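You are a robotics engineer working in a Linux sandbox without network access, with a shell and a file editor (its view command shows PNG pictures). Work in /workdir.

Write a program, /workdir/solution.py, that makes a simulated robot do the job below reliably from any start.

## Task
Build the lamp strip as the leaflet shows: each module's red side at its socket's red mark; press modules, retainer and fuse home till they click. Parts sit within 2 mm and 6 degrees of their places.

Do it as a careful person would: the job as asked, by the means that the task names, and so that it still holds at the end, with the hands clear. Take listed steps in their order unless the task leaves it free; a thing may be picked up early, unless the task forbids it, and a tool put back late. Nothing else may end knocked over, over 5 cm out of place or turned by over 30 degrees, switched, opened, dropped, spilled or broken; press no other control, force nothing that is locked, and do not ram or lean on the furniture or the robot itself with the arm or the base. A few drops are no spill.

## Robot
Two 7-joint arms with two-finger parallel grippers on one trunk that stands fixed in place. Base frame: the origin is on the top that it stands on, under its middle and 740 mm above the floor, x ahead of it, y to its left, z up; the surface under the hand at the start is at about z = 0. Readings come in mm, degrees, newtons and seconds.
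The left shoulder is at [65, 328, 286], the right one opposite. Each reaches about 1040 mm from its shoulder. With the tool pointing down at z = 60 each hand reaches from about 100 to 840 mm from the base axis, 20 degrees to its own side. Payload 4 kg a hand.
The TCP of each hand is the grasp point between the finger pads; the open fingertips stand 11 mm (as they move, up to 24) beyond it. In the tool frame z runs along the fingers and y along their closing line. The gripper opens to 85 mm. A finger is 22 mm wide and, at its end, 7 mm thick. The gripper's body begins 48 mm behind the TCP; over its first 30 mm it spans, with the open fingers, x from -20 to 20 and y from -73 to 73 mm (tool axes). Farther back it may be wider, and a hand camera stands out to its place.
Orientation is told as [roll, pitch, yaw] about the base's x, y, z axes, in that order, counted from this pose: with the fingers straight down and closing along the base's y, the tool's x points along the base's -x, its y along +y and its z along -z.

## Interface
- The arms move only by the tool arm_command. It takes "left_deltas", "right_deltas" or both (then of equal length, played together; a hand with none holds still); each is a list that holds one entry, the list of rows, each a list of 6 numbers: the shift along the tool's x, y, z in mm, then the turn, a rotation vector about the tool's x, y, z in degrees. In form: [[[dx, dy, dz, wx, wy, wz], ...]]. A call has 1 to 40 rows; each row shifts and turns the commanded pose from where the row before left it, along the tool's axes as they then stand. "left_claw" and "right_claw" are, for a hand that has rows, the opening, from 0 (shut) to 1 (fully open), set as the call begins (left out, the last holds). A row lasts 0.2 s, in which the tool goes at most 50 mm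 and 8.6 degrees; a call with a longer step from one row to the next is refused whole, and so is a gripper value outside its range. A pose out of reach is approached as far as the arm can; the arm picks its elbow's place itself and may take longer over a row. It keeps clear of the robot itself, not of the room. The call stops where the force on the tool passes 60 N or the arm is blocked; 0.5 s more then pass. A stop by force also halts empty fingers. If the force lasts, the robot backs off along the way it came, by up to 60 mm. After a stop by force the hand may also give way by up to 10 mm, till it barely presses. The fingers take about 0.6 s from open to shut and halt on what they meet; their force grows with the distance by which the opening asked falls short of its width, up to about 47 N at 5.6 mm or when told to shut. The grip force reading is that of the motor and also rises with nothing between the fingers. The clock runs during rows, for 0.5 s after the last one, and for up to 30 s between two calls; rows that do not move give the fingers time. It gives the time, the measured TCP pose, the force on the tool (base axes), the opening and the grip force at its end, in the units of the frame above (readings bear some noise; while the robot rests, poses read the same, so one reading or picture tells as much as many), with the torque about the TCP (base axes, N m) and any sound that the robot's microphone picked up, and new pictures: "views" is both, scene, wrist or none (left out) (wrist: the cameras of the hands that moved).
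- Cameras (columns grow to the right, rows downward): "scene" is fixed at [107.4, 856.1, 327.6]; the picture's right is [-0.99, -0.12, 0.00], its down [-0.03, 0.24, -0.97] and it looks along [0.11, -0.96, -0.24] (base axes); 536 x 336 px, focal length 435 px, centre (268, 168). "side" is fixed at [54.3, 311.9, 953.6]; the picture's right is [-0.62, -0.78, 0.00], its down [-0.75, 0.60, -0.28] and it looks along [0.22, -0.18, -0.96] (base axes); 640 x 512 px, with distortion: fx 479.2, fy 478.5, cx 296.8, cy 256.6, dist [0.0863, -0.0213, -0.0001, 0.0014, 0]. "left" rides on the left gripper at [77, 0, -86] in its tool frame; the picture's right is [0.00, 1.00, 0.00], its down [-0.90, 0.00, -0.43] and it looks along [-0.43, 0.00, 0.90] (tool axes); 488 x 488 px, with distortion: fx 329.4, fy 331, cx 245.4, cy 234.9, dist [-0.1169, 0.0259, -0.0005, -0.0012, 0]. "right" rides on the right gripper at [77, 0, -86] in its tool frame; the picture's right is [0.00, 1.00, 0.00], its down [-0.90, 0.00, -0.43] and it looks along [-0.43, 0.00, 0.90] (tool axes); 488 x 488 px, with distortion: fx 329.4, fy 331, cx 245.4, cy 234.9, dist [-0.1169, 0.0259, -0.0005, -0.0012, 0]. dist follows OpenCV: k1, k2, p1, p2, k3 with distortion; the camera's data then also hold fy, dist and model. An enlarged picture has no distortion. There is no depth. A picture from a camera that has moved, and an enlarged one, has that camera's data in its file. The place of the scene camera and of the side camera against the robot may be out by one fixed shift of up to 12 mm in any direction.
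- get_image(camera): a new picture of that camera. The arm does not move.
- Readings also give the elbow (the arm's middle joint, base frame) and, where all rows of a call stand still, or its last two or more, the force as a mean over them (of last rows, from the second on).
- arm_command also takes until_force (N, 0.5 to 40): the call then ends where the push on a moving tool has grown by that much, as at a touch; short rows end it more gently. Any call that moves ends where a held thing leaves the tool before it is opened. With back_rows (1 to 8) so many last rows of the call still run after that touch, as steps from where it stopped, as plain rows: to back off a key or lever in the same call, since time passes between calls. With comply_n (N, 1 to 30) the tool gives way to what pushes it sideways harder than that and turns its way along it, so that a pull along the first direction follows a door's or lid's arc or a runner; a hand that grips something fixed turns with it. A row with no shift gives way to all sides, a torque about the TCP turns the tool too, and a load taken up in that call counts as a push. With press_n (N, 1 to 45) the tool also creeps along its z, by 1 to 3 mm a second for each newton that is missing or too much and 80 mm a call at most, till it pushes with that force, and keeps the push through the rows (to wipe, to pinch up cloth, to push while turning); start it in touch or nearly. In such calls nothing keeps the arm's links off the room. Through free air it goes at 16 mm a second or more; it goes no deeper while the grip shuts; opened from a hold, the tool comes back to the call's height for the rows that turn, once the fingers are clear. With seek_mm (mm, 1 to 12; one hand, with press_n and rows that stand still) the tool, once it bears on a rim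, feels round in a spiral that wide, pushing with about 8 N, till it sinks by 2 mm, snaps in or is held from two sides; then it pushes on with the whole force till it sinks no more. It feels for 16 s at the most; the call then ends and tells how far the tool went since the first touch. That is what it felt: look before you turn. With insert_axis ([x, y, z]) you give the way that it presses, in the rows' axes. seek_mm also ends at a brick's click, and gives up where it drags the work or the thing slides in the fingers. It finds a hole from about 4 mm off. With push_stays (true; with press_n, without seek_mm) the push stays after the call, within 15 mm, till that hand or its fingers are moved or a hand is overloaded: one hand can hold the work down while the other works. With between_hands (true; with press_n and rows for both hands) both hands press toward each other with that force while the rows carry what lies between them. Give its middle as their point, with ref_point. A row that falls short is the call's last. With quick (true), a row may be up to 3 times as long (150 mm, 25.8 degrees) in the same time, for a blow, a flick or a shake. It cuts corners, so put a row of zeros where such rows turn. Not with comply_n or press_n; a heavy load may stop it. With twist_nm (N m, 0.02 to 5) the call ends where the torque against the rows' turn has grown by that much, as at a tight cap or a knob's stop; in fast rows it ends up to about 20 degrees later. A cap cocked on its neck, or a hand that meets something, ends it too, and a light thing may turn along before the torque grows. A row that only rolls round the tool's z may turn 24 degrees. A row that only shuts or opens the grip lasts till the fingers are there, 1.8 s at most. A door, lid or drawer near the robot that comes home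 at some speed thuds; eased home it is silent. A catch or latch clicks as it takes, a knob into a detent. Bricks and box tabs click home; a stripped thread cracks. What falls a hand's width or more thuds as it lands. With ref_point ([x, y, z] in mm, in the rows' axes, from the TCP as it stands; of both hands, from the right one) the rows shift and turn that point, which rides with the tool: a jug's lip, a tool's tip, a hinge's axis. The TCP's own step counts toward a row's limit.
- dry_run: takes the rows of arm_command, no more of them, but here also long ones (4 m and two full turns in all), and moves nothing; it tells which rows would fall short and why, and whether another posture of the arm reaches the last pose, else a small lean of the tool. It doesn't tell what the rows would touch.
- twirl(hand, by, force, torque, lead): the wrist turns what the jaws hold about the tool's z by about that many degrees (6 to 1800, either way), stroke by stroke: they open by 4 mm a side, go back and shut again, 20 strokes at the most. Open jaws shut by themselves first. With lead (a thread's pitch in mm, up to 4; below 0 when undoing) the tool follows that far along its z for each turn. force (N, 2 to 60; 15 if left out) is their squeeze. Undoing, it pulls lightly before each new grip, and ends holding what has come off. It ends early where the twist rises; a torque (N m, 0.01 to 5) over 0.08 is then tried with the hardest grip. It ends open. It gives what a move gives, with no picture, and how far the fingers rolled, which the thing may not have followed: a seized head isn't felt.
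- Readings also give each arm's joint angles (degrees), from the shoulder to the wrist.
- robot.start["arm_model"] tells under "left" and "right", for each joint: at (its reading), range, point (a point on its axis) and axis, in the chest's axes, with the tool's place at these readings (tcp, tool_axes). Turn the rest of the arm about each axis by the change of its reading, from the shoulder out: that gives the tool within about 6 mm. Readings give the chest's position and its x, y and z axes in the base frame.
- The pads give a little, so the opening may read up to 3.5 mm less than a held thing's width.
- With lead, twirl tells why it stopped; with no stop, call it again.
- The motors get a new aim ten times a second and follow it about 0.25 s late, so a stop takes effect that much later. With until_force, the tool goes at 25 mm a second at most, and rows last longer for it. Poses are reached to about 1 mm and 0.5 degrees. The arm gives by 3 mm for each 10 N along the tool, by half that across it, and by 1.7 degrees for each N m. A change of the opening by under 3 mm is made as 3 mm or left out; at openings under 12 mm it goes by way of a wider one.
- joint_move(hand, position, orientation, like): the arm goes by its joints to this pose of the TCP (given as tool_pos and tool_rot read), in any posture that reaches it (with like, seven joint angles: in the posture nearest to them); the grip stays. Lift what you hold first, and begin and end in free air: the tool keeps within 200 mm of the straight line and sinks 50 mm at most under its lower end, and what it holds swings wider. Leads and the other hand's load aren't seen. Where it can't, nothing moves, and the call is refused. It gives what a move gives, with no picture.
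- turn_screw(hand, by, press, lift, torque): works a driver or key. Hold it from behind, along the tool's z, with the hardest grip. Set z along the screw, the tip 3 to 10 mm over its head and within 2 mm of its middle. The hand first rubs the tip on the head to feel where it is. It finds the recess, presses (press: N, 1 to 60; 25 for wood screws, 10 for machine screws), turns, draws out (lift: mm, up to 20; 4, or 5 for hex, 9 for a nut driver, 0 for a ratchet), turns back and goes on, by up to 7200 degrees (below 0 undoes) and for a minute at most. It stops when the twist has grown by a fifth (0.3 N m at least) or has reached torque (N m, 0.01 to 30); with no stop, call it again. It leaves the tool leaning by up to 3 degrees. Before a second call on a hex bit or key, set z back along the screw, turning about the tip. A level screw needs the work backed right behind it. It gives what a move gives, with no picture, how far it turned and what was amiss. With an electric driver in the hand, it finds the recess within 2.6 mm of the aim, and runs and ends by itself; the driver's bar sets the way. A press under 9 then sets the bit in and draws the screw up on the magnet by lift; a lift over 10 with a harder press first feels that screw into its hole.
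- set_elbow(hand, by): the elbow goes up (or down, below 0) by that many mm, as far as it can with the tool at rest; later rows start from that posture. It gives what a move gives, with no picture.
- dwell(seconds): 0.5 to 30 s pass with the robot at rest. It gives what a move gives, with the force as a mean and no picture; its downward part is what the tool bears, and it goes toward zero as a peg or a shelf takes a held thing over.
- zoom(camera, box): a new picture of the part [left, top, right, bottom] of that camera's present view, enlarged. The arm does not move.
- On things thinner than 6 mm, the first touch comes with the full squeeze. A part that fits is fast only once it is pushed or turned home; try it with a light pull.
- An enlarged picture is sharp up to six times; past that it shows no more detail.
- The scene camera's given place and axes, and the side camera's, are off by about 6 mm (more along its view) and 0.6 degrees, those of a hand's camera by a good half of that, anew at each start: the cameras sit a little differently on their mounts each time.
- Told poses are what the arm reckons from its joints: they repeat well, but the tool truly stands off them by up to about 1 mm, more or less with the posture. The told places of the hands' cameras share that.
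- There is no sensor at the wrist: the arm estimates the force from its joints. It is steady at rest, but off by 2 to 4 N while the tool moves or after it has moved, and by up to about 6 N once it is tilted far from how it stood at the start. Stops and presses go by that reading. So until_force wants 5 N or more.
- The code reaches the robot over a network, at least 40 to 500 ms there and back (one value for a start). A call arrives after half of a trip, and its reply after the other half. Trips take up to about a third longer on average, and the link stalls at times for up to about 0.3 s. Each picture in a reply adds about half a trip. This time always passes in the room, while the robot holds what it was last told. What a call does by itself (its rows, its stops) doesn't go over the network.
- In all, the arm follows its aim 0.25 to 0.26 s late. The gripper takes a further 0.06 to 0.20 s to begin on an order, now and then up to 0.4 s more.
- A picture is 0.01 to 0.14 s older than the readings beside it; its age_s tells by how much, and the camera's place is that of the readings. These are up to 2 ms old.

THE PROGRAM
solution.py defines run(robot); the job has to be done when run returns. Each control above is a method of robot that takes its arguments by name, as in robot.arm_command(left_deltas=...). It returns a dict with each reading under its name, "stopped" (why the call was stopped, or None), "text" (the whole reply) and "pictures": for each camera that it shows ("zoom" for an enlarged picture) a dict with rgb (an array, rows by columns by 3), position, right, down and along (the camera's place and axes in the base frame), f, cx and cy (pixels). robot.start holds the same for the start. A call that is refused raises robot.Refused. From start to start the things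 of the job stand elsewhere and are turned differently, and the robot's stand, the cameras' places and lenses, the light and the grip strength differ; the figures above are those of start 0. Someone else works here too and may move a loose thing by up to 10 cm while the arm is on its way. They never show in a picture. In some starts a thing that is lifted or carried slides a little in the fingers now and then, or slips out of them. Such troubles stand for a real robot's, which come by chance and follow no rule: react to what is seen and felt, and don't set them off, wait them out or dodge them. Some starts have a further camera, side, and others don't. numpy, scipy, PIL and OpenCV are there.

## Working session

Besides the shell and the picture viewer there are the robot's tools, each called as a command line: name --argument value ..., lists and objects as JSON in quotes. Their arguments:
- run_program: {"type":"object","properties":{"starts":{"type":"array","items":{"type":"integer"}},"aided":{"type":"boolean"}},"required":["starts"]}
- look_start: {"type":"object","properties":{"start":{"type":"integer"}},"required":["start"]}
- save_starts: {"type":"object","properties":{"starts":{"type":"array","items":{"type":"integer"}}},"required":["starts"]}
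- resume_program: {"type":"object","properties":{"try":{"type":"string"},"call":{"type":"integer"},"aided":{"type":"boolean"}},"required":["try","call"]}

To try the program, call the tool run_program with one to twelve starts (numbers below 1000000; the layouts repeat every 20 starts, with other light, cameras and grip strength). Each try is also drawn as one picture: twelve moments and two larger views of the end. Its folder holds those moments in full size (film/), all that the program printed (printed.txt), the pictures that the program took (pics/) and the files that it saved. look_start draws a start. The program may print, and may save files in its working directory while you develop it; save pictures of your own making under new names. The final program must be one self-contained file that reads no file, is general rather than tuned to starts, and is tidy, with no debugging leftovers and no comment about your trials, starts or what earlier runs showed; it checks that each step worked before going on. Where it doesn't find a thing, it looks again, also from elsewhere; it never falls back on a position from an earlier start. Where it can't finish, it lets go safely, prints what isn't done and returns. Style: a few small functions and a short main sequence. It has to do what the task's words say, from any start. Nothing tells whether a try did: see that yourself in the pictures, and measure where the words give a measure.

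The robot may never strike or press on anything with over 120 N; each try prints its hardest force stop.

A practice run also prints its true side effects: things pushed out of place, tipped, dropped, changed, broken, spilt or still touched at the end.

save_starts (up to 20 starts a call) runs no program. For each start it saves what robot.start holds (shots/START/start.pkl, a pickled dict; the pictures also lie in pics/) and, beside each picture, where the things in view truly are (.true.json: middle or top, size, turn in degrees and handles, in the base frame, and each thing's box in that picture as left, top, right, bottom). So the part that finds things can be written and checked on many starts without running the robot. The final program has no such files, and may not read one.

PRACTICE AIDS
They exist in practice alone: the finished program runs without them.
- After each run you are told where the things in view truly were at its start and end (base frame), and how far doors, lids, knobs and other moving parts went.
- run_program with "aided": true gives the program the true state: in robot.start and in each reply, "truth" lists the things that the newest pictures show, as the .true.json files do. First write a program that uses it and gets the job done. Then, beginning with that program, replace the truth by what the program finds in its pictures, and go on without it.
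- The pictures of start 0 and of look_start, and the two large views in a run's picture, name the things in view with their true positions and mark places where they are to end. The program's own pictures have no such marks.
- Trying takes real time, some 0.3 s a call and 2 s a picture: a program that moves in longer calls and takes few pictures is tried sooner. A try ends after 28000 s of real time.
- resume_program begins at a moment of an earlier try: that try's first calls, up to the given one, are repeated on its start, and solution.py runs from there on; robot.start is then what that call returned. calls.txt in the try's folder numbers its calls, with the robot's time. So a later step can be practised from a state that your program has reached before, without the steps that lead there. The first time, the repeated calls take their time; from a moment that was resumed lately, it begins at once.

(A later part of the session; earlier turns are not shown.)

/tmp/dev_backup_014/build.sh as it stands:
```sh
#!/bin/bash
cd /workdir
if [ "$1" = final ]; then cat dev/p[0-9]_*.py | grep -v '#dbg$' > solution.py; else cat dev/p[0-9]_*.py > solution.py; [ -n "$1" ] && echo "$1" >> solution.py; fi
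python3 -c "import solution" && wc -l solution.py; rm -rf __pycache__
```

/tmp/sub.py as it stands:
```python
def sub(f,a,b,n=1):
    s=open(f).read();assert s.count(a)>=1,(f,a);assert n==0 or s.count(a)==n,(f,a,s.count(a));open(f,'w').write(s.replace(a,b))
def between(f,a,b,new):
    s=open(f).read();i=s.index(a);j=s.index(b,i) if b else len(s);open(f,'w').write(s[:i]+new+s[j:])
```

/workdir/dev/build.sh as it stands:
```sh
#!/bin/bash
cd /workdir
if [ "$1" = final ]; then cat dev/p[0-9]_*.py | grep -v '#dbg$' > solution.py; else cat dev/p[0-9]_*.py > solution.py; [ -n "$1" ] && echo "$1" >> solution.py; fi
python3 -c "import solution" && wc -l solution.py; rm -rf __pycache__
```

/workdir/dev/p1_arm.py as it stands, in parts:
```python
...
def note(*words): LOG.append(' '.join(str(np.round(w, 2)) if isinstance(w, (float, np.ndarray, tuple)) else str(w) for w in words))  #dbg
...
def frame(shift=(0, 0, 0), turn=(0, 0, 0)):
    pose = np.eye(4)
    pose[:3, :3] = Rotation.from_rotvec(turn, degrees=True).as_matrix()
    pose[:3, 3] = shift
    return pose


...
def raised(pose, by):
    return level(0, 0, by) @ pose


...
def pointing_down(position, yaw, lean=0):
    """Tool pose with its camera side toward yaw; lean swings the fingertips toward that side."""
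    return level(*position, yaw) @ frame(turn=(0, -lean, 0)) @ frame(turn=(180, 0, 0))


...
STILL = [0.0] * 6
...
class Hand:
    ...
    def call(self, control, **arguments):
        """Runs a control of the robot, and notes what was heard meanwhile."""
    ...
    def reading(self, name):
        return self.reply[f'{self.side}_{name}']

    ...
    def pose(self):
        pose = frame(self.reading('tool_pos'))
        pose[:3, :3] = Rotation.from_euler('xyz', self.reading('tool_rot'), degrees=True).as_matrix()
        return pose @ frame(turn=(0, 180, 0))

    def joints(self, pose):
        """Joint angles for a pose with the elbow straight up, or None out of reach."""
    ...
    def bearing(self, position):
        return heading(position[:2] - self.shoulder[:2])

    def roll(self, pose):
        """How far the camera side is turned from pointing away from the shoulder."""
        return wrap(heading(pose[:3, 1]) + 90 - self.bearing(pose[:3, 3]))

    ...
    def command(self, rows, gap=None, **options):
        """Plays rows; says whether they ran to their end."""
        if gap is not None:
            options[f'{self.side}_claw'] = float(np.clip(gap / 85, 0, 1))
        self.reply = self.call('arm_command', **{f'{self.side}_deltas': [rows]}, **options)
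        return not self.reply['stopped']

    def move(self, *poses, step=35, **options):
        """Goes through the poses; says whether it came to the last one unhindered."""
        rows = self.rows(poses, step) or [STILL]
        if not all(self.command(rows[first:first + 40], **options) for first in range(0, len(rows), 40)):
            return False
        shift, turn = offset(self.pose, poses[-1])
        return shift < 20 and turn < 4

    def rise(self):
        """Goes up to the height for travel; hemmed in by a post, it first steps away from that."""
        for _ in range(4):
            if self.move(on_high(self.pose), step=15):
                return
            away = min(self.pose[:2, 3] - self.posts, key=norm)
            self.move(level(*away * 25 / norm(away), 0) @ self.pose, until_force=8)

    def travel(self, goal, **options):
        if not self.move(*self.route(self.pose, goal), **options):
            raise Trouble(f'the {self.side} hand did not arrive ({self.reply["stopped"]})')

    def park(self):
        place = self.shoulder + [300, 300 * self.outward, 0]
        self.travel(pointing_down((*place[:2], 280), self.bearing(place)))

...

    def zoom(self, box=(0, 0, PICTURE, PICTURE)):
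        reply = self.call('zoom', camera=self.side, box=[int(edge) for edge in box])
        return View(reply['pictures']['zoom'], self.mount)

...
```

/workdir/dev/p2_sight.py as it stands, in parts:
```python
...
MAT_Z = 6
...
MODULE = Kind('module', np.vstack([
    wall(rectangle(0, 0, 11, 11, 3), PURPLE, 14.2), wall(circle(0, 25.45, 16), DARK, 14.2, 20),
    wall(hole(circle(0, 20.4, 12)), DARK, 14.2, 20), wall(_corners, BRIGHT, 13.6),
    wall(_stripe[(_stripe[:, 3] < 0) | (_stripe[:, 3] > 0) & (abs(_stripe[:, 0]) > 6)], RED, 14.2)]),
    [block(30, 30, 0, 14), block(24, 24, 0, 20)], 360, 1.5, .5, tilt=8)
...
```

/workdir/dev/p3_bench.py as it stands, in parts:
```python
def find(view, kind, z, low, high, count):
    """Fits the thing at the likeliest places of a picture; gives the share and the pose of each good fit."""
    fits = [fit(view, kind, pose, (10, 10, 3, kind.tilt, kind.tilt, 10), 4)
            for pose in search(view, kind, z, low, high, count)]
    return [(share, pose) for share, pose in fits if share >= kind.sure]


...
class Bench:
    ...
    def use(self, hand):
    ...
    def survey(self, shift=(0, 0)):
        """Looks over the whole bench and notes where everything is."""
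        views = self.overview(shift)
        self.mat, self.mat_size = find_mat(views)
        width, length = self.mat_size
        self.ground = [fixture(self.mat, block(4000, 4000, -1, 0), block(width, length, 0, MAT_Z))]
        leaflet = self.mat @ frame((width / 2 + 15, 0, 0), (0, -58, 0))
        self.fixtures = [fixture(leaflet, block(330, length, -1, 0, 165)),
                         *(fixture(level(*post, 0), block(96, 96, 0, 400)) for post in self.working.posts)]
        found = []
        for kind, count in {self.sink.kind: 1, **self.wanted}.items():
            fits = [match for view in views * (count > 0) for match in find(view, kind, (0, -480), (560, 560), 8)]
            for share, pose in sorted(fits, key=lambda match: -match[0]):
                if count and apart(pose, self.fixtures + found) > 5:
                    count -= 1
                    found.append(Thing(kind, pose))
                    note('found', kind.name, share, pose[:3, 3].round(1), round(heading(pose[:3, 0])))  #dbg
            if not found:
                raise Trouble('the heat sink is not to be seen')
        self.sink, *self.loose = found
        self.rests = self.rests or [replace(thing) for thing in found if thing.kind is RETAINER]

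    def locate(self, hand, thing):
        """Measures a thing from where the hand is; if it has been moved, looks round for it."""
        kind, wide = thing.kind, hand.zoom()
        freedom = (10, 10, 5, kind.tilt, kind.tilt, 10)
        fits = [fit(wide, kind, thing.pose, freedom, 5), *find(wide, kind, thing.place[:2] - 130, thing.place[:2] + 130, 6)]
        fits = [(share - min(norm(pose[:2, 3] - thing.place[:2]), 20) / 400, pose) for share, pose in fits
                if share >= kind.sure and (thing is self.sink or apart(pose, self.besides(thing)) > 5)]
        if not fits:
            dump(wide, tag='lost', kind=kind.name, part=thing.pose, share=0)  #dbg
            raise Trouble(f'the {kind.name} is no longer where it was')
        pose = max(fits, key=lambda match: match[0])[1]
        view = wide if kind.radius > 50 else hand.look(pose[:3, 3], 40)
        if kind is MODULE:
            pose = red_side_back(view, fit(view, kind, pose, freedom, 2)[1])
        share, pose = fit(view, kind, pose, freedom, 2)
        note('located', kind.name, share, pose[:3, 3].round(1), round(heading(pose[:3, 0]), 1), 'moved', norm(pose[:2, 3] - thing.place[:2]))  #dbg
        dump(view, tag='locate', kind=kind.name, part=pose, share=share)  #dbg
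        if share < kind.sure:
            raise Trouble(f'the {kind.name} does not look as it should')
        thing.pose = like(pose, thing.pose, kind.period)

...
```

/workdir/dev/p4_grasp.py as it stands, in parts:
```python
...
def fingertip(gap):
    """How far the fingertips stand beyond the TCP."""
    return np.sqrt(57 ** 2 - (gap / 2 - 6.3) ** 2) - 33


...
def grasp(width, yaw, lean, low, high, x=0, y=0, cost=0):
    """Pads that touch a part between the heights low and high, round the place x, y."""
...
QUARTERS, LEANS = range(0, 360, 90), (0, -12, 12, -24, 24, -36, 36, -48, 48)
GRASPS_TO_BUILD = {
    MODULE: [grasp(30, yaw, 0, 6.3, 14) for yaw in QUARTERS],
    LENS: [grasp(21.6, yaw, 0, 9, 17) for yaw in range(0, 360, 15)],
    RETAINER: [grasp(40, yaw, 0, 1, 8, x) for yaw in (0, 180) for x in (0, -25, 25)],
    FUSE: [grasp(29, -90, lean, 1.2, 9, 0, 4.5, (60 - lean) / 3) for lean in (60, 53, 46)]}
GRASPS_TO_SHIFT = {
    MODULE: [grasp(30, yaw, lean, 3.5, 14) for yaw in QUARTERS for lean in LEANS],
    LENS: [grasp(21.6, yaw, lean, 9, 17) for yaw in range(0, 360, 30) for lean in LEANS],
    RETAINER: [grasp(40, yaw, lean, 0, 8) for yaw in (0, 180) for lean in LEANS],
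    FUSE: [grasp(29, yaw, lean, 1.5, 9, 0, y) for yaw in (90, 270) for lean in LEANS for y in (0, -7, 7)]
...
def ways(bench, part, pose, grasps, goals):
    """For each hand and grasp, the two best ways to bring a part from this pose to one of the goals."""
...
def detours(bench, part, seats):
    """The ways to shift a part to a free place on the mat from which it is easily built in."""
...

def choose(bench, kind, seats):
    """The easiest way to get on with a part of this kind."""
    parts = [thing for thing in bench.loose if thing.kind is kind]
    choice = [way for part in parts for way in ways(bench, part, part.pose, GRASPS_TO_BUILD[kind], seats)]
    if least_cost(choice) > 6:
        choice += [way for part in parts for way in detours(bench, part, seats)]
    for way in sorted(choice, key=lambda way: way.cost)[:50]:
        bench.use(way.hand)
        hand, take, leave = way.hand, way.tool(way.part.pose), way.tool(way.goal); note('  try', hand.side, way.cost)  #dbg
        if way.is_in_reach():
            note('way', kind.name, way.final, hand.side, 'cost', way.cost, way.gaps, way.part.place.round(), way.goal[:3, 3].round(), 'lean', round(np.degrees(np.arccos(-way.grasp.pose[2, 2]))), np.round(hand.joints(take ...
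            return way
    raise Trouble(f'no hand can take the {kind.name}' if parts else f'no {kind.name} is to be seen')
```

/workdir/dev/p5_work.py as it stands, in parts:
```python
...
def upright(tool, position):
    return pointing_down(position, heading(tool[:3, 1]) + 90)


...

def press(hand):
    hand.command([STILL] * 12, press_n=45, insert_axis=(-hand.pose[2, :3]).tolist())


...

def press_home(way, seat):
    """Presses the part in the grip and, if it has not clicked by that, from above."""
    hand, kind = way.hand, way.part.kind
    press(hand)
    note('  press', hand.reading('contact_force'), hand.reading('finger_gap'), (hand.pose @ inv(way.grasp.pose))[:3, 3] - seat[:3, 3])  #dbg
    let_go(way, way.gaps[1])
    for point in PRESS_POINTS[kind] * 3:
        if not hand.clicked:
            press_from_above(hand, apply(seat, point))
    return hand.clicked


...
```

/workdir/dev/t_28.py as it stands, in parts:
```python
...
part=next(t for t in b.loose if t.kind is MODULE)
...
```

```bash
cd /workdir/dev; cat /tmp/sub.py; cat > /tmp/e1.py <<'EOF'
exec(open('/tmp/sub.py').read())
sub('p3_bench.py', "for match in find(view, kind, (0, -480), (560, 560), 8)]", "for match in find(view, kind, MAT_Z + kind.base, (0, -480), (560, 560), 8)]")
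sub('p3_bench.py', "*find(wide, kind, thing.place[:2] - 130, thing.place[:2] + 130, 6)]", "*find(wide, kind, thing.place[2], thing.place[:2] - 130, thing.place[:2] + 130, 6)]")
between('p1_arm.py', "    def park(self):", "    def zoom(self", '''    def straighten(self, goal):
        """Goes to a pose by the joints, into the posture with the elbow straight up."""
        angles = Rotation.from_matrix((goal @ frame(turn=(0, 180, 0)))[:3, :3]).as_euler('xyz', degrees=True)
        self.reply = self.call('joint_move', hand=self.side, position=goal[:3, 3].tolist(),
                               orientation=angles.tolist(), like=[float(a) for a in self.joints(goal)])

    def unfold(self):
        self.move(raised(self.pose, 380 - self.pose[2, 3]))
        place = self.shoulder + [380, 0, 0]
        self.straighten(pointing_down((*place[:2], 380), np.sign(self.roll(self.pose)) * 90))

    def park(self):
        """Takes hand and elbow out of the other arm's way."""
        place = self.shoulder + [250, 350 * self.outward, 0]
        goal = pointing_down((*place[:2], 280), self.bearing(place))
        self.travel(goal)
        with suppress(Trouble):
            self.straighten(goal)

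''')
between('p4_grasp.py', "def choose(bench", "        bench.use(way.hand)", '''def options(bench, parts, seats):
    """The ways to get on with one of the parts, the easiest first."""
    direct = [way for part in parts for way in ways(bench, part, part.pose, GRASPS_TO_BUILD[part.kind], seats)]
    direct.sort(key=lambda way: way.cost)
    yield from [way for way in direct if way.cost <= 6][:20]
    harder = [way for way in direct if way.cost > 6] + [way for part in parts for way in detours(bench, part, seats)]
    yield from sorted(harder, key=lambda way: way.cost)[:60]


def choose(bench, kind, seats):
    """The easiest way to get on with a part of this kind that an arm can follow."""
    parts = [thing for thing in bench.loose if thing.kind is kind]
    for way in options(bench, parts, seats):
''')
sub('p4_grasp.py', """    MODULE: [grasp(30, yaw, lean, 3.5, 14) for yaw in QUARTERS for lean in LEANS],
""", """    MODULE: [grasp(30, yaw, lean, 3.5, 14) for yaw in QUARTERS for lean in LEANS]
    + [grasp(25.4, yaw, lean, 14.8, 20, cost=4) for yaw in range(0, 360, 30) for lean in LEANS],
""")
EOF
python3 /tmp/e1.py; ./build.sh; sed -n 105,140p p4_grasp.py; cat t_plan.py; cat t_28.py; grep -l "not rightly\|leaves\|left the" ../runs/*/log.txt
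```

```text
def sub(f,a,b,n=1):
    s=open(f).read();assert s.count(a)>=1,(f,a);assert n==0 or s.count(a)==n,(f,a,s.count(a));open(f,'w').write(s.replace(a,b))
def between(f,a,b,new):
    s=open(f).read();i=s.index(a);j=s.index(b,i) if b else len(s);open(f,'w').write(s[:i]+new+s[j:])
1079 solution.py
    """The ways to shift a part to a free place on the mat from which it is easily built in."""
    width, length = np.subtract(bench.mat_size, 70) / 2
    others = bench.besides(part) + bench.rests * (part.kind is not RETAINER)
    places = [bench.mat @ level(x, y, MAT_Z) for x in np.linspace(-width, width, 6) for y in np.linspace(-length, length, 15)]
    places = sorted((place for place in places if apart(place, others) > part.kind.radius + 30),
                    key=lambda place: offset(place, bench.sink.pose)[0])[:24]
    spots = [place @ level(0, 0, 0, yaw) for place in places for yaw in range(0, part.kind.period, 30)]
    costs = [least_cost(ways(bench, part, spot, GRASPS_TO_BUILD[part.kind][:4], seats)) for spot in spots]
    good = [spots[i] for i in np.argsort(costs)[:20] if costs[i] < min(costs) + 3]
    return [replace(way, cost=way.cost + min(costs) + 3, final=False)
            for way in ways(bench, part, part.pose, GRASPS_TO_SHIFT[part.kind], good)]


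def options(bench, parts, seats):
    """The ways to get on with one of the parts, the easiest first."""
    direct = [way for part in parts for way in ways(bench, part, part.pose, GRASPS_TO_BUILD[part.kind], seats)]
    direct.sort(key=lambda way: way.cost)
    yield from [way for way in direct if way.cost <= 6][:20]
    harder = [way for way in direct if way.cost > 6] + [way for part in parts for way in detours(bench, part, seats)]
    yield from sorted(harder, key=lambda way: way.cost)[:60]


def choose(bench, kind, seats):
    """The easiest way to get on with a part of this kind that an arm can follow."""
    parts = [thing for thing in bench.loose if thing.kind is kind]
    for way in options(bench, parts, seats):
        bench.use(way.hand)
        hand, take, leave = way.hand, way.tool(way.part.pose), way.tool(way.goal); note('  try', hand.side, way.cost)  #dbg
        if way.is_in_reach():
            note('way', kind.name, way.final, hand.side, 'cost', way.cost, way.gaps, way.part.place.round(), way.goal[:3, 3].round(), 'lean', round(np.degrees(np.arccos(-way.grasp.pose[2, 2]))), np.round(hand.joints(take)), np.round(hand.joints(leave)))  #dbg
            return way
    raise Trouble(f'no hand can take the {kind.name}' if parts else f'no {kind.name} is to be seen')
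exec(open('dev/ns.py').read())
import time
D=data.load(globals());M=pickle.load(open('/tmp/M.pkl','rb'));recal(D,M)
class R: pass
for s in map(int,sys.argv[1:]):
    r=R();r.start=pickle.load(open(f'shots/{s}/start.pkl','rb'))
    b=Bench(r);b.overview=lambda *a:[v for v in D[s][0] if v.tag=='wide']
    LOG.clear();t=time.time();b.survey();print(s,'%.1f s'%(time.time()-t),[(l.split()[1][:3],l.split('[')[0].split()[-1],l.split(']')[0].split()[-1]) for l in LOG])
    for h in b.hands: h.can_follow=lambda p:True;h.park=h.unfold=lambda:0
    for kind,seats in STEPS:
        t=time.time()
        try:
            w=choose(b,kind,[b.sink.pose@x for x in seats]);o=LOG[-1].split('lean')[0]+LOG[-1].split('lean')[1][:3]
            if not w.final:
                w.part.pose=w.goal;w=choose(b,kind,[b.sink.pose@x for x in seats]);o+=' => '+LOG[-1].split('lean')[0]+LOG[-1].split('lean')[1][:3]
            b.built_in(w.part,inv(b.sink.pose)@w.goal)
        except Trouble as e: o=str(e)
        if w.cost>4 or '=>' in o or 'no ' in o or time.time()-t>3:print('   ',o,'%.1f s'%(time.time()-t))
exec(open('dev/t_dump.py').read())
V=loadd('014_start28')
sv=[i for i,v in enumerate(V) if v.tag=='survey']
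class R: pass
r=R();r.start=pickle.load(open('shots/8/start.pkl','rb'))
b=Bench(r);b.overview=lambda *a:[V[i] for i in sv[4:8]];b.survey()
for h in b.hands: h.can_follow=lambda p:True;h.park=h.unfold=lambda:0
for x in SOCKETS[:2]: b.built_in(next(t for t in b.loose if t.kind is MODULE and abs(t.place[0]-200)+abs(t.place[1]-339)>20),level(x,0,0))
part=next(t for t in b.loose if t.kind is MODULE)
L=[v for v in V if v.tag=='locate' and v.kind=='module' and abs(v.part[0,3]-200)<10]
print([ (v.part[:3,3],v.part[:3,2]) for v in L]); print(b.mat[:3,3],b.mat_size)
part.pose=L[0].part
seats=[b.sink.pose@level(40,0,0)]
for w in sorted(list(ways(b,part,part.pose,GRASPS_TO_BUILD[MODULE],seats))+detours(b,part,seats),key=lambda w:w.cost)[:20]:
    t=w.tool(part.pose);print(w.hand.side,round(w.cost,1),w.final,w.gaps,w.goal[:2,3].round(),round(np.degrees(np.arccos(-w.grasp.pose[2,2]))),np.round(w.hand.joints(t)),t[:3,2])
data.mont([draw(v,MODULE,v.part) for v in L[:3]],3,'/tmp/a.png',.8)
../runs/016_start36/log.txt
../runs/020_start39/log.txt
```

```bash
cd /workdir; grep -h "TROUBLE" runs/01[4-9]*/log.txt runs/020*/log.txt | sed 's/ at .*//' | cut -c1-110 | sort | uniq -c; grep "TROUBLE" runs/020_start35/log.txt | head; grep -h "DRY" runs/020_start35/log.txt | head -5; grep -h "^found" runs/020_start35/log.txt | tail -10
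```

```text
      4 TROUBLE no fuse is to be seen
     17 TROUBLE no hand can take the module
      9 TROUBLE no lens is to be seen
      4 TROUBLE no retainer is to be seen
      1 TROUBLE something is in the way over the module
      1 TROUBLE the fuse has not clicked
      2 TROUBLE the fuse has shifted in the fingers
      6 TROUBLE the heat sink is no longer where it was
      1 TROUBLE the left hand did not arrive (stopped in row 19 (left hand): the held thing left the tool; the command
      3 TROUBLE the lens does not sit in its place
      5 TROUBLE the lens has been moved
      2 TROUBLE the module has been moved
      7 TROUBLE the right hand did not arrive (None)
      2 TROUBLE the right hand did not arrive (stopped in row 4 (right hand): the held thing left the tool; the comman
TROUBLE no hand can take the module at 332.0
TROUBLE no hand can take the module at 405.4
TROUBLE no hand can take the module at 486.9
TROUBLE no hand can take the module at 561.9
TROUBLE no hand can take the module at 601.4
TROUBLE no hand can take the module at 688.7
found lens 1.0 [ 352.5 -106.7    8.8] 0
found lens 0.92 [ 232.8 -128.9    5.7] -16
found heat sink 0.88 [246.9 137.8  38. ] -90
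found retainer 0.79 [363.  139.6  17.9] 90
found module 0.81 [141.9 302.8   4.6] 53
found fuse 1.0 [298.  -13.5   4.2] -176
found stand 1.0 [364.9 -60.4   4.2] 0
found lens 1.0 [ 350.  -105.9    5.7] -11
found lens 0.94 [417.6 -16.9   5.7] 10
found lens 0.92 [ 233.1 -126.7    5.7] -16
```

run_program --starts '[35,42,46,47,48,49,50,51]'

```text
start 35: the program ran to its end; ended at 698 s after 346 calls; force stops 0; side effects: none; picture: runs/022_start35/film.png
truly, at the start (base frame, mm): finned heat sink middle [245.0, 140.0, 40.0], turned -90.0 degrees; frosted lens middle [233.0, -129.0, 19.0], turned 55.0 degrees; frosted lens middle [351.0, -106.0, 19.0], turned 12.0 degrees; frosted lens middle [420.0, -17.0, 19.0], turned 92.0 degrees; white lamp module middle [141.0, 303.0, 14.0], turned 53.0 degrees; white lamp module middle [248.0, 439.0, 16.0], turned -57.0 degrees; white lamp module middle [333.0, 282.0, 16.0], turned -129.0 degrees; black lens retainer middle [365.0, 140.0, 22.0], turned -90.0 degrees; yellow blade fuse middle [297.0, -8.0, 11.0], turned 99.0 degrees; lamp strip leaflet middle [585.0, 148.0, 133.0], turned -89.0 degrees; lamp strip kit board middle [305.0, 140.0, 10.0], turned -90.0 degrees; beige work t-shirt middle [325.0, 736.0, 41.0], its own corners (two of the hem, then the upper outer ends) [[189.0, 780.0, 2.0], [325.0, 755.0, 1.0], [239.0, 659.0, 3.0], [255.0, 815.0, 1.0]], the middle of its top edge [465.0, 727.0, 9.0], 13% lying open
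truly, at the end (base frame, mm): finned heat sink middle [244.0, 136.0, 40.0], turned -90.0 degrees; frosted lens middle [244.0, 96.0, 65.0], turned 107.0 degrees; frosted lens middle [244.0, 156.0, 65.0], turned 12.0 degrees; frosted lens middle [244.0, 216.0, 65.0], turned 123.0 degrees; white lamp module middle [244.0, 96.0, 48.0], turned -90.0 degrees; white lamp module middle [244.0, 156.0, 48.0], turned -90.0 degrees; white lamp module middle [244.0, 216.0, 48.0], turned -90.0 degrees; black lens retainer middle [244.0, 156.0, 66.0], turned -90.0 degrees; yellow blade fuse middle [244.0, 25.0, 55.0], turned -90.0 degrees; beige work t-shirt middle [325.0, 736.0, 41.0], its own corners (two of the hem, then the upper outer ends) [[189.0, 780.0, 2.0], [325.0, 755.0, 1.0], [239.0, 659.0, 3.0], [255.0, 815.0, 1.0]], the middle of its top edge [465.0, 727.0, 9.0], 13% lying open
The lamp strip is built.

start 42: the program ran to its end; ended at 712 s after 390 calls; force stops 0; side effects: none; picture: runs/022_start42/film.png
truly, at the start (base frame, mm): finned heat sink middle [245.0, 90.0, 40.0], turned -90.0 degrees; frosted lens middle [54.0, -94.0, 13.0], turned -40.0 degrees; frosted lens middle [303.0, -190.0, 19.0], turned 178.0 degrees; frosted lens middle [309.0, 172.0, 19.0], turned -168.0 degrees; white lamp module middle [174.0, 193.0, 16.0], turned 85.0 degrees; white lamp module middle [210.0, 323.0, 16.0], turned -124.0 degrees; white lamp module middle [355.0, 307.0, 16.0], turned -58.0 degrees; black lens retainer middle [365.0, 90.0, 22.0], turned -90.0 degrees; yellow blade fuse middle [399.0, -100.0, 11.0], turned -86.0 degrees; lamp strip leaflet middle [589.0, 103.0, 133.0], turned -90.0 degrees; lamp strip kit board middle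 [305.0, 90.0, 10.0], turned -90.0 degrees
truly, at the end (base frame, mm): finned heat sink middle [244.0, 87.0, 40.0], turned -90.0 degrees; frosted lens middle [244.0, 47.0, 65.0], turned -134.0 degrees; frosted lens middle [244.0, 107.0, 65.0], turned -139.0 degrees; frosted lens middle [244.0, 167.0, 65.0], turned -77.0 degrees; white lamp module middle [244.0, 107.0, 48.0], turned -90.0 degrees; white lamp module middle [244.0, 47.0, 48.0], turned -90.0 degrees; white lamp module middle [244.0, 167.0, 48.0], turned -90.0 degrees; black lens retainer middle [244.0, 107.0, 66.0], turned -90.0 degrees; yellow blade fuse middle [244.0, -23.0, 55.0], turned 91.0 degrees; beige work t-shirt middle [325.0, 686.0, 41.0], its own corners (two of the hem, then the upper outer ends) [[189.0, 730.0, 2.0], [325.0, 705.0, 1.0], [239.0, 609.0, 3.0], [255.0, 765.0, 1.0]], the middle of its top edge [465.0, 677.0, 9.0], 13% lying open
Trouble: the lens does not look as it should
Trouble: the right hand did not arrive (stopped in row 13 (right hand): the held thing left the tool; the commanded pose is now the measured one)
The lamp strip is built.

start 46: the program ran to its end; ended at 661 s after 366 calls; force stops 0; side effects: none; picture: runs/022_start46/film.png
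truly, at the start (base frame, mm): finned heat sink middle [300.0, 95.0, 40.0], turned -90.0 degrees; frosted lens middle [161.0, 157.0, 13.0], turned -49.0 degrees; frosted lens middle [306.0, -208.0, 19.0], turned 142.0 degrees; frosted lens middle [466.0, -126.0, 19.0], turned -176.0 degrees; white lamp module middle [206.0, 233.0, 16.0], turned 150.0 degrees; white lamp module middle [263.0, 349.0, 16.0], turned 115.0 degrees; white lamp module middle [370.0, 174.0, 16.0], turned -98.0 degrees; black lens retainer middle [420.0, 96.0, 22.0], turned -90.0 degrees; yellow blade fuse middle [364.0, 65.0, 11.0], turned 27.0 degrees; lamp strip leaflet middle [627.0, 92.0, 133.0], turned -89.0 degrees; lamp strip kit board middle [360.0, 96.0, 10.0], turned -90.0 degrees
truly, at the end (base frame, mm): finned heat sink middle [298.0, 95.0, 40.0], turned -90.0 degrees; frosted lens middle [297.0, 176.0, 65.0], turned -23.0 degrees; frosted lens middle [298.0, 55.0, 65.0], turned 130.0 degrees; frosted lens middle [298.0, 115.0, 65.0], turned -64.0 degrees; white lamp module middle [298.0, 55.0, 48.0], turned -90.0 degrees; white lamp module middle [298.0, 115.0, 48.0], turned -90.0 degrees; white lamp module middle [297.0, 175.0, 48.0], turned -89.0 degrees; black lens retainer middle [298.0, 115.0, 66.0], turned -90.0 degrees; yellow blade fuse middle [299.0, -15.0, 55.0], turned -90.0 degrees; beige work t-shirt middle [375.0, 686.0, 41.0], its own corners (two of the hem, then the upper outer ends) [[239.0, 730.0, 2.0], [375.0, 705.0, 1.0], [289.0, 609.0, 3.0], [305.0, 765.0, 1.0]], the middle of its top edge [515.0, 677.0, 9.0], 13% lying open
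The lamp strip is built.

start 47: the program ran to its end; ended at 605 s after 324 calls; force stops 0; side effects: none; picture: runs/022_start47/film.png
truly, at the start (base frame, mm): finned heat sink middle [245.0, 90.0, 40.0], turned -90.0 degrees; frosted lens middle [178.0, -47.0, 19.0], turned -140.0 degrees; frosted lens middle [384.0, -168.0, 19.0], turned 109.0 degrees; frosted lens middle [424.0, 55.0, 19.0], turned 87.0 degrees; white lamp module middle [160.0, 206.0, 16.0], turned -141.0 degrees; white lamp module middle [291.0, 364.0, 16.0], turned 41.0 degrees; white lamp module middle [358.0, 254.0, 16.0], turned -10.0 degrees; black lens retainer middle [365.0, 90.0, 22.0], turned -90.0 degrees; yellow blade fuse middle [446.0, -68.0, 11.0], turned -22.0 degrees; lamp strip leaflet middle [582.0, 77.0, 133.0], turned -89.0 degrees; lamp strip kit board middle [305.0, 90.0, 10.0], turned -90.0 degrees
truly, at the end (base frame, mm): finned heat sink middle [243.0, 89.0, 40.0], turned -90.0 degrees; frosted lens middle [243.0, 49.0, 65.0], turned -66.0 degrees; frosted lens middle [243.0, 108.0, 65.0], turned 130.0 degrees; frosted lens middle [243.0, 169.0, 65.0], turned 165.0 degrees; white lamp module middle [243.0, 169.0, 48.0], turned -90.0 degrees; white lamp module middle [243.0, 49.0, 48.0], turned -90.0 degrees; white lamp module middle [243.0, 109.0, 48.0], turned -90.0 degrees; black lens retainer middle [243.0, 109.0, 66.0], turned -90.0 degrees; yellow blade fuse middle [244.0, -22.0, 55.0], turned -90.0 degrees; beige work t-shirt middle [325.0, 686.0, 41.0], its own corners (two of the hem, then the upper outer ends) [[189.0, 730.0, 2.0], [325.0, 705.0, 1.0], [239.0, 609.0, 3.0], [255.0, 765.0, 1.0]], the middle of its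 top edge [465.0, 677.0, 9.0], 13% lying open
The lamp strip is built.

start 48: the program ran to its end; ended at 561 s after 320 calls; force stops 0; side effects: none; picture: runs/022_start48/film.png
truly, at the start (base frame, mm): finned heat sink middle [295.0, 140.0, 40.0], turned -90.0 degrees; frosted lens middle [275.0, -89.0, 19.0], turned 109.0 degrees; frosted lens middle [311.0, -207.0, 19.0], turned 63.0 degrees; frosted lens middle [470.0, 38.0, 19.0], turned 42.0 degrees; white lamp module middle [197.0, 338.0, 14.0], turned -83.0 degrees; white lamp module middle [362.0, 422.0, 16.0], turned -124.0 degrees; white lamp module middle [410.0, 296.0, 16.0], turned -38.0 degrees; black lens retainer middle [415.0, 140.0, 22.0], turned -90.0 degrees; yellow blade fuse middle [464.0, -70.0, 11.0], turned 62.0 degrees; lamp strip leaflet middle [628.0, 119.0, 133.0], turned -88.0 degrees; lamp strip kit board middle [355.0, 140.0, 10.0], turned -90.0 degrees; beige work t-shirt middle [375.0, 736.0, 41.0], its own corners (two of the hem, then the upper outer ends) [[239.0, 780.0, 2.0], [375.0, 755.0, 1.0], [289.0, 659.0, 3.0], [305.0, 815.0, 1.0]], the middle of its top edge [515.0, 727.0, 9.0], 13% lying open
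truly, at the end (base frame, mm): finned heat sink middle [293.0, 140.0, 40.0], turned -90.0 degrees; frosted lens middle [293.0, 160.0, 65.0], turned 138.0 degrees; frosted lens middle [293.0, 101.0, 65.0], turned 111.0 degrees; frosted lens middle [293.0, 221.0, 65.0], turned 131.0 degrees; white lamp module middle [293.0, 100.0, 48.0], turned -90.0 degrees; white lamp module middle [293.0, 160.0, 48.0], turned -90.0 degrees; white lamp module middle [293.0, 220.0, 48.0], turned -90.0 degrees; black lens retainer middle [293.0, 160.0, 66.0], turned -90.0 degrees; yellow blade fuse middle [293.0, 30.0, 55.0], turned -90.0 degrees; beige work t-shirt middle [375.0, 736.0, 41.0], its own corners (two of the hem, then the upper outer ends) [[239.0, 780.0, 2.0], [375.0, 755.0, 1.0], [289.0, 659.0, 3.0], [305.0, 815.0, 1.0]], the middle of its top edge [515.0, 727.0, 9.0], 13% lying open
The lamp strip is built.

start 49: the program ran to its end; ended at 720 s after 343 calls; force stops 0; side effects: none; picture: runs/022_start49/film.png
truly, at the start (base frame, mm): finned heat sink middle [295.0, -10.0, 40.0], turned -90.0 degrees; frosted lens middle [153.0, -117.0, 13.0], turned -133.0 degrees; frosted lens middle [370.0, -309.0, 19.0], turned 101.0 degrees; frosted lens middle [483.0, -188.0, 19.0], turned 47.0 degrees; white lamp module middle [221.0, 199.0, 16.0], turned 102.0 degrees; white lamp module middle [286.0, 232.0, 16.0], turned -109.0 degrees; white lamp module middle [425.0, 200.0, 16.0], turned 128.0 degrees; black lens retainer middle [415.0, -10.0, 22.0], turned -90.0 degrees; yellow blade fuse middle [472.0, -68.0, 11.0], turned 149.0 degrees; lamp strip leaflet middle [620.0, -13.0, 133.0], turned -89.0 degrees; lamp strip kit board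 middle [355.0, -10.0, 10.0], turned -90.0 degrees
truly, at the end (base frame, mm): finned heat sink middle [292.0, -12.0, 40.0], turned -90.0 degrees; frosted lens middle [293.0, 68.0, 65.0], turned -132.0 degrees; frosted lens middle [293.0, -52.0, 65.0], turned -176.0 degrees; frosted lens middle [292.0, 8.0, 65.0], turned 76.0 degrees; white lamp module middle [292.0, -52.0, 48.0], turned -90.0 degrees; white lamp module middle [292.0, 68.0, 48.0], turned -90.0 degrees; white lamp module middle [292.0, 8.0, 48.0], turned -90.0 degrees; black lens retainer middle [292.0, 8.0, 66.0], turned -90.0 degrees; yellow blade fuse middle [293.0, -122.0, 58.0], turned -90.0 degrees; beige work t-shirt middle [375.0, 586.0, 41.0], its own corners (two of the hem, then the upper outer ends) [[239.0, 630.0, 2.0], [375.0, 605.0, 1.0], [289.0, 509.0, 3.0], [305.0, 665.0, 1.0]], the middle of its top edge [515.0, 577.0, 9.0], 13% lying open
Trouble: the module has been moved
Not built in: fuse (the fuse is not home)

start 50: the program ran to its end; ended at 494 s after 302 calls; force stops 0; side effects: none; picture: runs/022_start50/film.png
truly, at the start (base frame, mm): finned heat sink middle [295.0, 40.0, 40.0], turned -90.0 degrees; frosted lens middle [212.0, 7.0, 19.0], turned 55.0 degrees; frosted lens middle [454.0, -240.0, 19.0], turned 171.0 degrees; frosted lens middle [492.0, -82.0, 19.0], turned -21.0 degrees; white lamp module middle [242.0, 218.0, 16.0], turned -108.0 degrees; white lamp module middle [313.0, 273.0, 16.0], turned 10.0 degrees; white lamp module middle [418.0, 197.0, 16.0], turned -139.0 degrees; black lens retainer middle [415.0, 40.0, 22.0], turned -90.0 degrees; yellow blade fuse middle [469.0, 23.0, 11.0], turned 34.0 degrees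; lamp strip leaflet middle [629.0, 27.0, 133.0], turned -90.0 degrees; lamp strip kit board middle [355.0, 40.0, 10.0], turned -90.0 degrees
truly, at the end (base frame, mm): finned heat sink middle [293.0, 36.0, 40.0], turned -90.0 degrees; frosted lens middle [293.0, -4.0, 65.0], turned 137.0 degrees; frosted lens middle [293.0, 116.0, 65.0], turned -130.0 degrees; frosted lens middle [292.0, 56.0, 65.0], turned 29.0 degrees; white lamp module middle [293.0, 116.0, 48.0], turned -90.0 degrees; white lamp module middle [293.0, -4.0, 48.0], turned -90.0 degrees; white lamp module middle [293.0, 56.0, 48.0], turned -90.0 degrees; black lens retainer middle [293.0, 56.0, 66.0], turned -90.0 degrees; yellow blade fuse middle [294.0, -74.0, 55.0], turned -90.0 degrees; beige work t-shirt middle [375.0, 636.0, 41.0], its own corners (two of the hem, then the upper outer ends) [[239.0, 680.0, 2.0], [375.0, 655.0, 1.0], [289.0, 559.0, 3.0], [305.0, 715.0, 1.0]], the middle of its top edge [515.0, 627.0, 9.0], 13% lying open
The lamp strip is built.

start 51: the program ran to its end; ended at 612 s after 333 calls; force stops 0; side effects: none; picture: runs/022_start51/film.png
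truly, at the start (base frame, mm): finned heat sink middle [295.0, 40.0, 40.0], turned -90.0 degrees; frosted lens middle [236.0, -258.0, 19.0], turned -135.0 degrees; frosted lens middle [476.0, -193.0, 19.0], turned 125.0 degrees; frosted lens middle [320.0, -182.0, 19.0], turned 88.0 degrees; white lamp module middle [291.0, 205.0, 16.0], turned 61.0 degrees; white lamp module middle [355.0, 305.0, 16.0], turned 164.0 degrees; white lamp module middle [405.0, 192.0, 16.0], turned -35.0 degrees; black lens retainer middle [415.0, 40.0, 22.0], turned -90.0 degrees; yellow blade fuse middle [475.0, -49.0, 11.0], turned 117.0 degrees; lamp strip leaflet middle [629.0, 60.0, 133.0], turned -88.0 degrees; lamp strip kit board middle [355.0, 40.0, 10.0], turned -90.0 degrees
truly, at the end (base frame, mm): finned heat sink middle [294.0, 39.0, 40.0], turned -90.0 degrees; frosted lens middle [294.0, 59.0, 65.0], turned -178.0 degrees; frosted lens middle [294.0, -1.0, 65.0], turned -162.0 degrees; frosted lens middle [294.0, 119.0, 65.0], turned 68.0 degrees; white lamp module middle [294.0, -1.0, 48.0], turned -90.0 degrees; white lamp module middle [294.0, 59.0, 48.0], turned -90.0 degrees; white lamp module middle [294.0, 119.0, 48.0], turned -90.0 degrees; black lens retainer middle [294.0, 59.0, 66.0], turned -90.0 degrees; yellow blade fuse middle [295.0, -71.0, 55.0], turned -90.0 degrees; beige work t-shirt middle [375.0, 636.0, 41.0], its own corners (two of the hem, then the upper outer ends) [[239.0, 680.0, 2.0], [375.0, 655.0, 1.0], [289.0, 559.0, 3.0], [305.0, 715.0, 1.0]], the middle of its top edge [515.0, 627.0, 9.0], 13% lying open
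Trouble: the module has been moved
The lamp strip is built.
```

```bash
cd /workdir; awk '/^way fuse/{p=1} p' runs/022_start49/log.txt | cut -c1-220 | tail -45
```

```text
way fuse False right cost 14.98 [43 43] [479. -71.   5.] [ 427. -277.    6.] lean 0 [ 31.  45.   0.  95.  -2.  41. -63.] [  8.  35.   0. 121.   0.  24.  52.]
located fuse 1.0 [478.7 -70.7   6.6] -123.2 moved 0.22
  hover 0.95 [1.57 0.95] [478.26 -70.62   6.31]
  hover 1.0 [0.69 0.15] [478.51 -70.77   6.42]
  gap 28.8 60.3 [-0.6, 1.6, 0.1]
     >> 611.2 stopped in row 4 (right hand): the force on the tool changed by as much as was asked []
  try left 11.64
way fuse True left cost 11.64 [43 43] [ 427. -277.    6.] [ 294. -115.   60.] lean 60 [ 35.  73.   0.  62. -71.  65. 130.] [70. 64.  0. 50. 11. 94. 19.]
located fuse 1.0 [ 425.7 -276.7    8.3] -29.6 moved 1.41
  hover 1.0 [0.73 0.3 ] [ 426.19 -276.76    8.31]
  gap 28.8 61.0 [1.9, 1.5, 0.4]
  in hand 1.0 [-0.44 -0.53 -0.54] [-0.05 -0.15  0.05]
located heat sink 0.56 [291.4 -12.1  40.6] -89.7 moved 4.02
  in hand 1.0 [ 0.07 -0.09  0.02] [-0.01 -0.07  0.03]
  in hand 1.0 [ 0.02 -0.15  0.07] [-0.01 -0.09  0.01]
  miss [0.76 1.   2.77] [ 0.07  0.16 -0.06]
  in hand 0.95 [-0.01 -0.    0.02] [-0.   -0.04 -0.  ]
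  miss [-0.35  0.2   0.5 ] [ 0.12  0.16 -0.06]
     >> 663.2 stopped in row 12 (left hand): the force on the tool changed by as much as was asked []
  in hand 0.52 [ 0.    0.   -0.01] [-0.  0.  0.]
  touch [ 0.11 -0.56  3.07] [ 0.37 -0.02 -0.01] [0.6, 1.9, 3.2]
  press [-3.3, 5.9, 44.8] 28.8 [-0.08 -4.34 -9.08]
     >> 679.3 stopped in row 10 (left hand): the force on the tool changed by as much as was asked []
  top press [-4.6, 9.4, 44.8] [ 0.76 -2.64  0.79]
     >> 691.3 stopped in row 10 (left hand): the force on the tool changed by as much as was asked []
  top press [-4.6, 11.9, 44.9] [ 0.76 -2.24  0.39]
     >> 703.4 stopped in row 9 (left hand): the force on the tool changed by as much as was asked []
  top press [-4.4, 11.8, 44.7] [-0.24 -1.84  0.09]
```

```bash
cd /workdir; for d in runs/016_start* runs/020_start* runs/022_start*; do echo "$d: $(awk '/^way fuse True/{p=1} p' $d/log.txt | grep -E '^way fuse True|^  press|top press|snap|^  touch' | sed -e 's/^way fuse True \([a-z]*\).*lean \([0-9]*\).*/\1 L\2/' -e 's/>>.*snap.*/SNAP/' -e 's/  */ /g' -e 's/top press \[\([^]]*\)\].*/TP[\1]/' -e 's/touch \(\[[^]]*\]\).*/T\1/' | tr '\n' ' ' | cut -c1-330)"; done
```

```text
runs/016_start28: left L53  T[ 0.62 -0.27 3.62]  SNAP  press [-4.5, 3.7, 45.3] 28.9 [ 0.95 -1.62 -4.95] 
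runs/016_start32: left L60  T[ 0.15 -0.8 12.6 ]  T[0.2 0.1 2.9]  SNAP  press [-3.5, 7.0, 45.2] 28.9 [-0.21 -1.23 -5.85] 
runs/016_start33: left L60  T[0.33 0.12 2.96]  SNAP  press [-4.9, 6.3, 44.8] 28.8 [ 0.39 -2.66 -6.05] 
runs/016_start34: left L53  T[ 0.29 -0.66 3.47]  SNAP  press [1.6, 0.1, 46.1] 28.9 [ 0.95 -0.8 -5.16] 
runs/016_start35: 
runs/016_start36: left L60  T[ 0.3 -0.14 4.09]  SNAP  press [-1.0, 4.5, 44.3] 28.9 [-0.02 -2.29 -7.58] 
runs/020_start35: 
runs/020_start37: right L60  T[0.18 0.14 4.47]  press [-3.8, 1.4, 45.8] 28.7 [-0.31 1.52 4.47]  SNAP  TP[-4.6, -3.5, 44.8] 
runs/020_start38: left L60  T[ 0.02 -0.16 4.05]  press [-4.6, 5.5, 46.1] 28.8 [-0.31 -3.96 -5.93]  TP[-4.4, 12.2, 44.5]  SNAP  TP[-3.4, 12.5, 45.2] 
runs/020_start39: 
runs/020_start40: left L60  T[0.22 0.23 2.26]  SNAP  press [-0.7, 10.1, 44.3] 28.8 [ 1.69 -1.14 -6.93] 
runs/020_start41: left L60  T[ 0.52 -0.29 3.61]  SNAP  press [-4.0, 5.2, 44.4] 28.8 [ 0.88 -1.2 -2.76] 
runs/020_start42: left L60  T[ 0.12 -0.11 2.42]  SNAP  press [0.1, 3.7, 39.1] 28.8 [ 1.19 -1.72 -9.63] 
runs/020_start43: left L60  T[ 0.5 -0.09 4.18]  press [-5.7, 3.4, 44.6] 28.8 [ 0.92 -2.95 -5.91]  TP[-5.3, 10.9, 44.5]  SNAP  TP[-6.1, 11.1, 43.6] 
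runs/020_start44: left L53  T[ 0.49 -0.74 3.92]  SNAP  press [-2.6, 4.2, 44.9] 28.8 [ 1.44 -2.47 -4.77] 
runs/020_start45: left L60  T[-0.22 -0.09 3.76]  SNAP  press [-2.2, 7.3, 43.2] 28.8 [ 0.03 0.29 -3.89] 
runs/022_start35: left L46  T[0.06 0.15 3.61]  SNAP  press [-2.8, 3.7, 45.1] 28.8 [ 0.24 0.49 -1.72] 
runs/022_start42: left L60  T[ 0.44 -0.73 2.81]  SNAP  press [-1.1, 5.9, 45.0] 28.8 [ 1.43 -1.89 -6.13] 
runs/022_start46: left L60  T[0.68 0.18 4.09]  press [-4.2, 5.1, 46.4] 28.8 [-0.14 -3.43 -5.38]  TP[-1.9, 5.1, 44.5]  SNAP  TP[-3.4, 3.9, 44.4] 
runs/022_start47: left L60  T[ 0.35 -0.29 3.48]  SNAP  press [-2.3, 4.8, 45.7] 28.7 [ 0.33 -3.83 -8.81] 
runs/022_start48: left L60  T[ 0.29 -0.24 3.61]  SNAP  press [-5.6, 6.1, 46.2] 28.8 [ 1.32 -1.56 -4.09] 
runs/022_start49: left L60  T[ 0.11 -0.56 3.07]  press [-3.3, 5.9, 44.8] 28.8 [-0.08 -4.34 -9.08]  TP[-4.6, 9.4, 44.8]  TP[-4.6, 11.9, 44.9]  TP[-4.4, 11.8, 44.7] 
runs/022_start50: left L60  T[ 0.11 -0.33 2.47]  press [-4.3, 5.2, 46.1] 28.9 [ 0.08 -3.43 -9.08]  TP[-5.3, 8.1, 45.3]  SNAP  TP[-4.5, 8.5, 45.3] 
runs/022_start51: left L53  T[ 0.33 -0.11 3.44]  SNAP  press [-4.7, 5.6, 45.7] 28.9 [ 0.59 -1.27 -8.89] 
```

```bash
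cd /workdir; tail -32 runs/022_start49/calls.txt | cut -c1-200; grep -n -A14 "def press_from_above\|def press(" /tmp/dev_backup_014/p5_work.py | head -50
```

```text
312 655.3 s arm_command
313 657.6 s arm_command
314 657.9 s zoom
315 659.3 s arm_command
316 659.6 s zoom
317 663.2 s arm_command
318 663.5 s zoom
319 667.1 s arm_command
320 669.6 s arm_command
321 671.4 s arm_command
322 673.2 s arm_command
323 674.5 s arm_command
324 676.4 s arm_command
325 679.3 s arm_command
326 682.6 s arm_command
327 684.0 s arm_command
328 685.8 s arm_command
329 687.1 s arm_command
330 688.4 s arm_command
331 691.3 s arm_command
332 694.6 s arm_command
333 696.0 s arm_command
334 697.9 s arm_command
335 699.2 s arm_command
336 700.6 s arm_command
337 703.4 s arm_command
338 706.6 s arm_command
339 708.1 s arm_command
340 709.9 s arm_command
341 711.2 s arm_command
342 717.8 s arm_command
343 720.1 s joint_move
145:def press_from_above(way, point):
146-    """Presses on a place of the part with the fingertips."""
147-    hand = way.hand
148-    touch = upright(hand.pose, point + (0, 0, fingertip(8)))
149-    hand.travel(raised(touch, 12), gap=8)
150-    if not hand.move(raised(touch, -8), step=2, until_force=8):
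151-        hand.move(raised(hand.pose, -14), step=1)
152-        note('  top press', hand.reading('contact_force'), hand.pose[:3, 3] - touch[:3, 3])  #dbg
153-    hand.move(on_high(hand.pose), step=15)
154-
155-
156-def check_seated(way, seat):
157-    part = way.part
158-    view = way.hand.look(seat[:3, 3], part.kind.radius + 40)
159-    share, pose = fit(view, part.kind, seat, (3, 3, 1, 3, 3, 3), 2)
```

```bash
cd /workdir; dev/build.sh "$(cat dev/resume_head.txt)"'
def run(robot):
    b = resumed(robot); hand = b.hands[1]
    print(hand.side, hand.pose[:3,3], hand.reading("contact_force"))
    z0 = hand.pose[:3,3]
    for depth in (14, 2, 2):
        ok = hand.move(raised(hand.pose, -depth), step=.7)
        print(depth, ok, hand.pose[:3,3]-z0, hand.reading("contact_force"), hand.heard, hand.reply["stopped"])
        print(hand.reply["text"][:600] if depth==14 else "")
    hand.rise()
'
```

```text
1095 solution.py
```

resume_program --try "022_start49" --call 325

```text
start 49: the program ran to its end; ended at 689 s after 4 calls; force stops 0; side effects: none; picture: runs/023_start49/film.png
truly, at the start (base frame, mm): finned heat sink middle [295.0, -10.0, 40.0], turned -90.0 degrees; frosted lens middle [153.0, -117.0, 13.0], turned -133.0 degrees; frosted lens middle [370.0, -309.0, 19.0], turned 101.0 degrees; frosted lens middle [483.0, -188.0, 19.0], turned 47.0 degrees; white lamp module middle [221.0, 199.0, 16.0], turned 102.0 degrees; white lamp module middle [286.0, 232.0, 16.0], turned -109.0 degrees; white lamp module middle [425.0, 200.0, 16.0], turned 128.0 degrees; black lens retainer middle [415.0, -10.0, 22.0], turned -90.0 degrees; yellow blade fuse middle [472.0, -68.0, 11.0], turned 149.0 degrees; lamp strip leaflet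 middle [620.0, -13.0, 133.0], turned -89.0 degrees; lamp strip kit board middle [355.0, -10.0, 10.0], turned -90.0 degrees
truly, at the end (base frame, mm): finned heat sink middle [292.0, -12.0, 40.0], turned -90.0 degrees; frosted lens middle [293.0, 68.0, 65.0], turned -132.0 degrees; frosted lens middle [293.0, -52.0, 65.0], turned -176.0 degrees; frosted lens middle [292.0, 8.0, 65.0], turned 76.0 degrees; white lamp module middle [292.0, -52.0, 48.0], turned -90.0 degrees; white lamp module middle [292.0, 68.0, 48.0], turned -90.0 degrees; white lamp module middle [292.0, 8.0, 48.0], turned -90.0 degrees; black lens retainer middle [292.0, 8.0, 66.0], turned -90.0 degrees; yellow blade fuse middle [292.0, -122.0, 59.0], turned -90.0 degrees; lamp strip kit board middle [355.0, -10.0, 10.0], turned -90.0 degrees; lamp strip leaflet middle [620.0, -13.0, 133.0], turned -89.0 degrees
left [ 292.4 -122.8   99.4] [-0.9, 1.0, 2.0]
14 True [ 0.1 -1.1  0. ] [-3.6, 4.7, 25.9]  None
clock: 684.2
left_tool_pos: [292.5, -123.9, 99.4]
left_tool_rot: [0.1, 0.2, 90.2]
left_contact_force: [-3.6, 4.7, 25.9]
left_wrist_torque: [-0.03, 0.02, -0.06]
left_finger_gap: 7.1
left_grasp_force: 0.2
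left_joint angles: [42.2, 45.1, -35.0, 89.3, 29.4, 55.1, 3.5]
left_elbow: [283.0, 137.0, 586.0]
right_tool_pos: [310.0, -679.7, 280.6]
right_tool_rot: [-0.1, 0.2, 125.7]
right_contact_force: [1.4, 0.9, 0.1]
right_wrist_torque: [0.08, 0.22, -0.06]
right_finger_gap: 43.7
right_grasp_force: 0.0
right_joint angles: [-52.2, 17.9, 3.5, 90.0, -1.2, 72.0, 1.5]
right_elbow: [135.0, -436.2, 686.0]
left j
2 True [ 0.1 -1.3 -0.1] [-3.1, 6.0, 29.8]  None

2 True [ 0.1 -1.4 -0.1] [-3.6, 7.4, 33.6]  None
```

```bash
cd /workdir/dev; cat > /tmp/e2.py <<'EOF'
exec(open('/tmp/sub.py').read())
between('p5_work.py', "def press(hand):", "def press_home", '''def press_till_click(hand):
    """Pushes down harder step by step, but not as hard as would stop the arm, and eases off again."""
    depth = 0
    for _ in range(10):
        step = (56 - norm(hand.reading('contact_force'))) / 4
        if hand.clicked or step < .4:
            break
        hand.move(raised(hand.pose, -step), step=1)
        depth += step
        note('  top press', hand.reading('contact_force'), hand.pose[:3, 3], depth)  #dbg
        if hand.reply['stopped']:
            return
    hand.move(raised(hand.pose, depth), step=5)


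def press_from_above(hand, point):
    """Presses on a place with the fingertips."""
    touch = upright(hand.pose, point + (0, 0, fingertip(8)))
    hand.travel(raised(touch, 14), gap=8)
    if not hand.move(raised(touch, -4), step=2, until_force=8):
        press_till_click(hand)
    hand.rise()


''')
sub('p5_work.py', "    press(hand)\n    note('  press'", "    hand.command([STILL] * 12, press_n=45, insert_axis=(-hand.pose[2, :3]).tolist())\n    note('  press'")
EOF
python3 /tmp/e2.py; cd ..; dev/build.sh "$(cat dev/resume_head.txt)"'
def run(robot):
    b = resumed(robot); hand = b.hands[1]
    press_till_click(hand); print(hand.pose[:3,3], hand.reading("contact_force"))
    hand.rise(); print(hand.pose[:3,3], hand.clicked)
    print("\n".join(LOG))
'
```

```text
1101 solution.py
```

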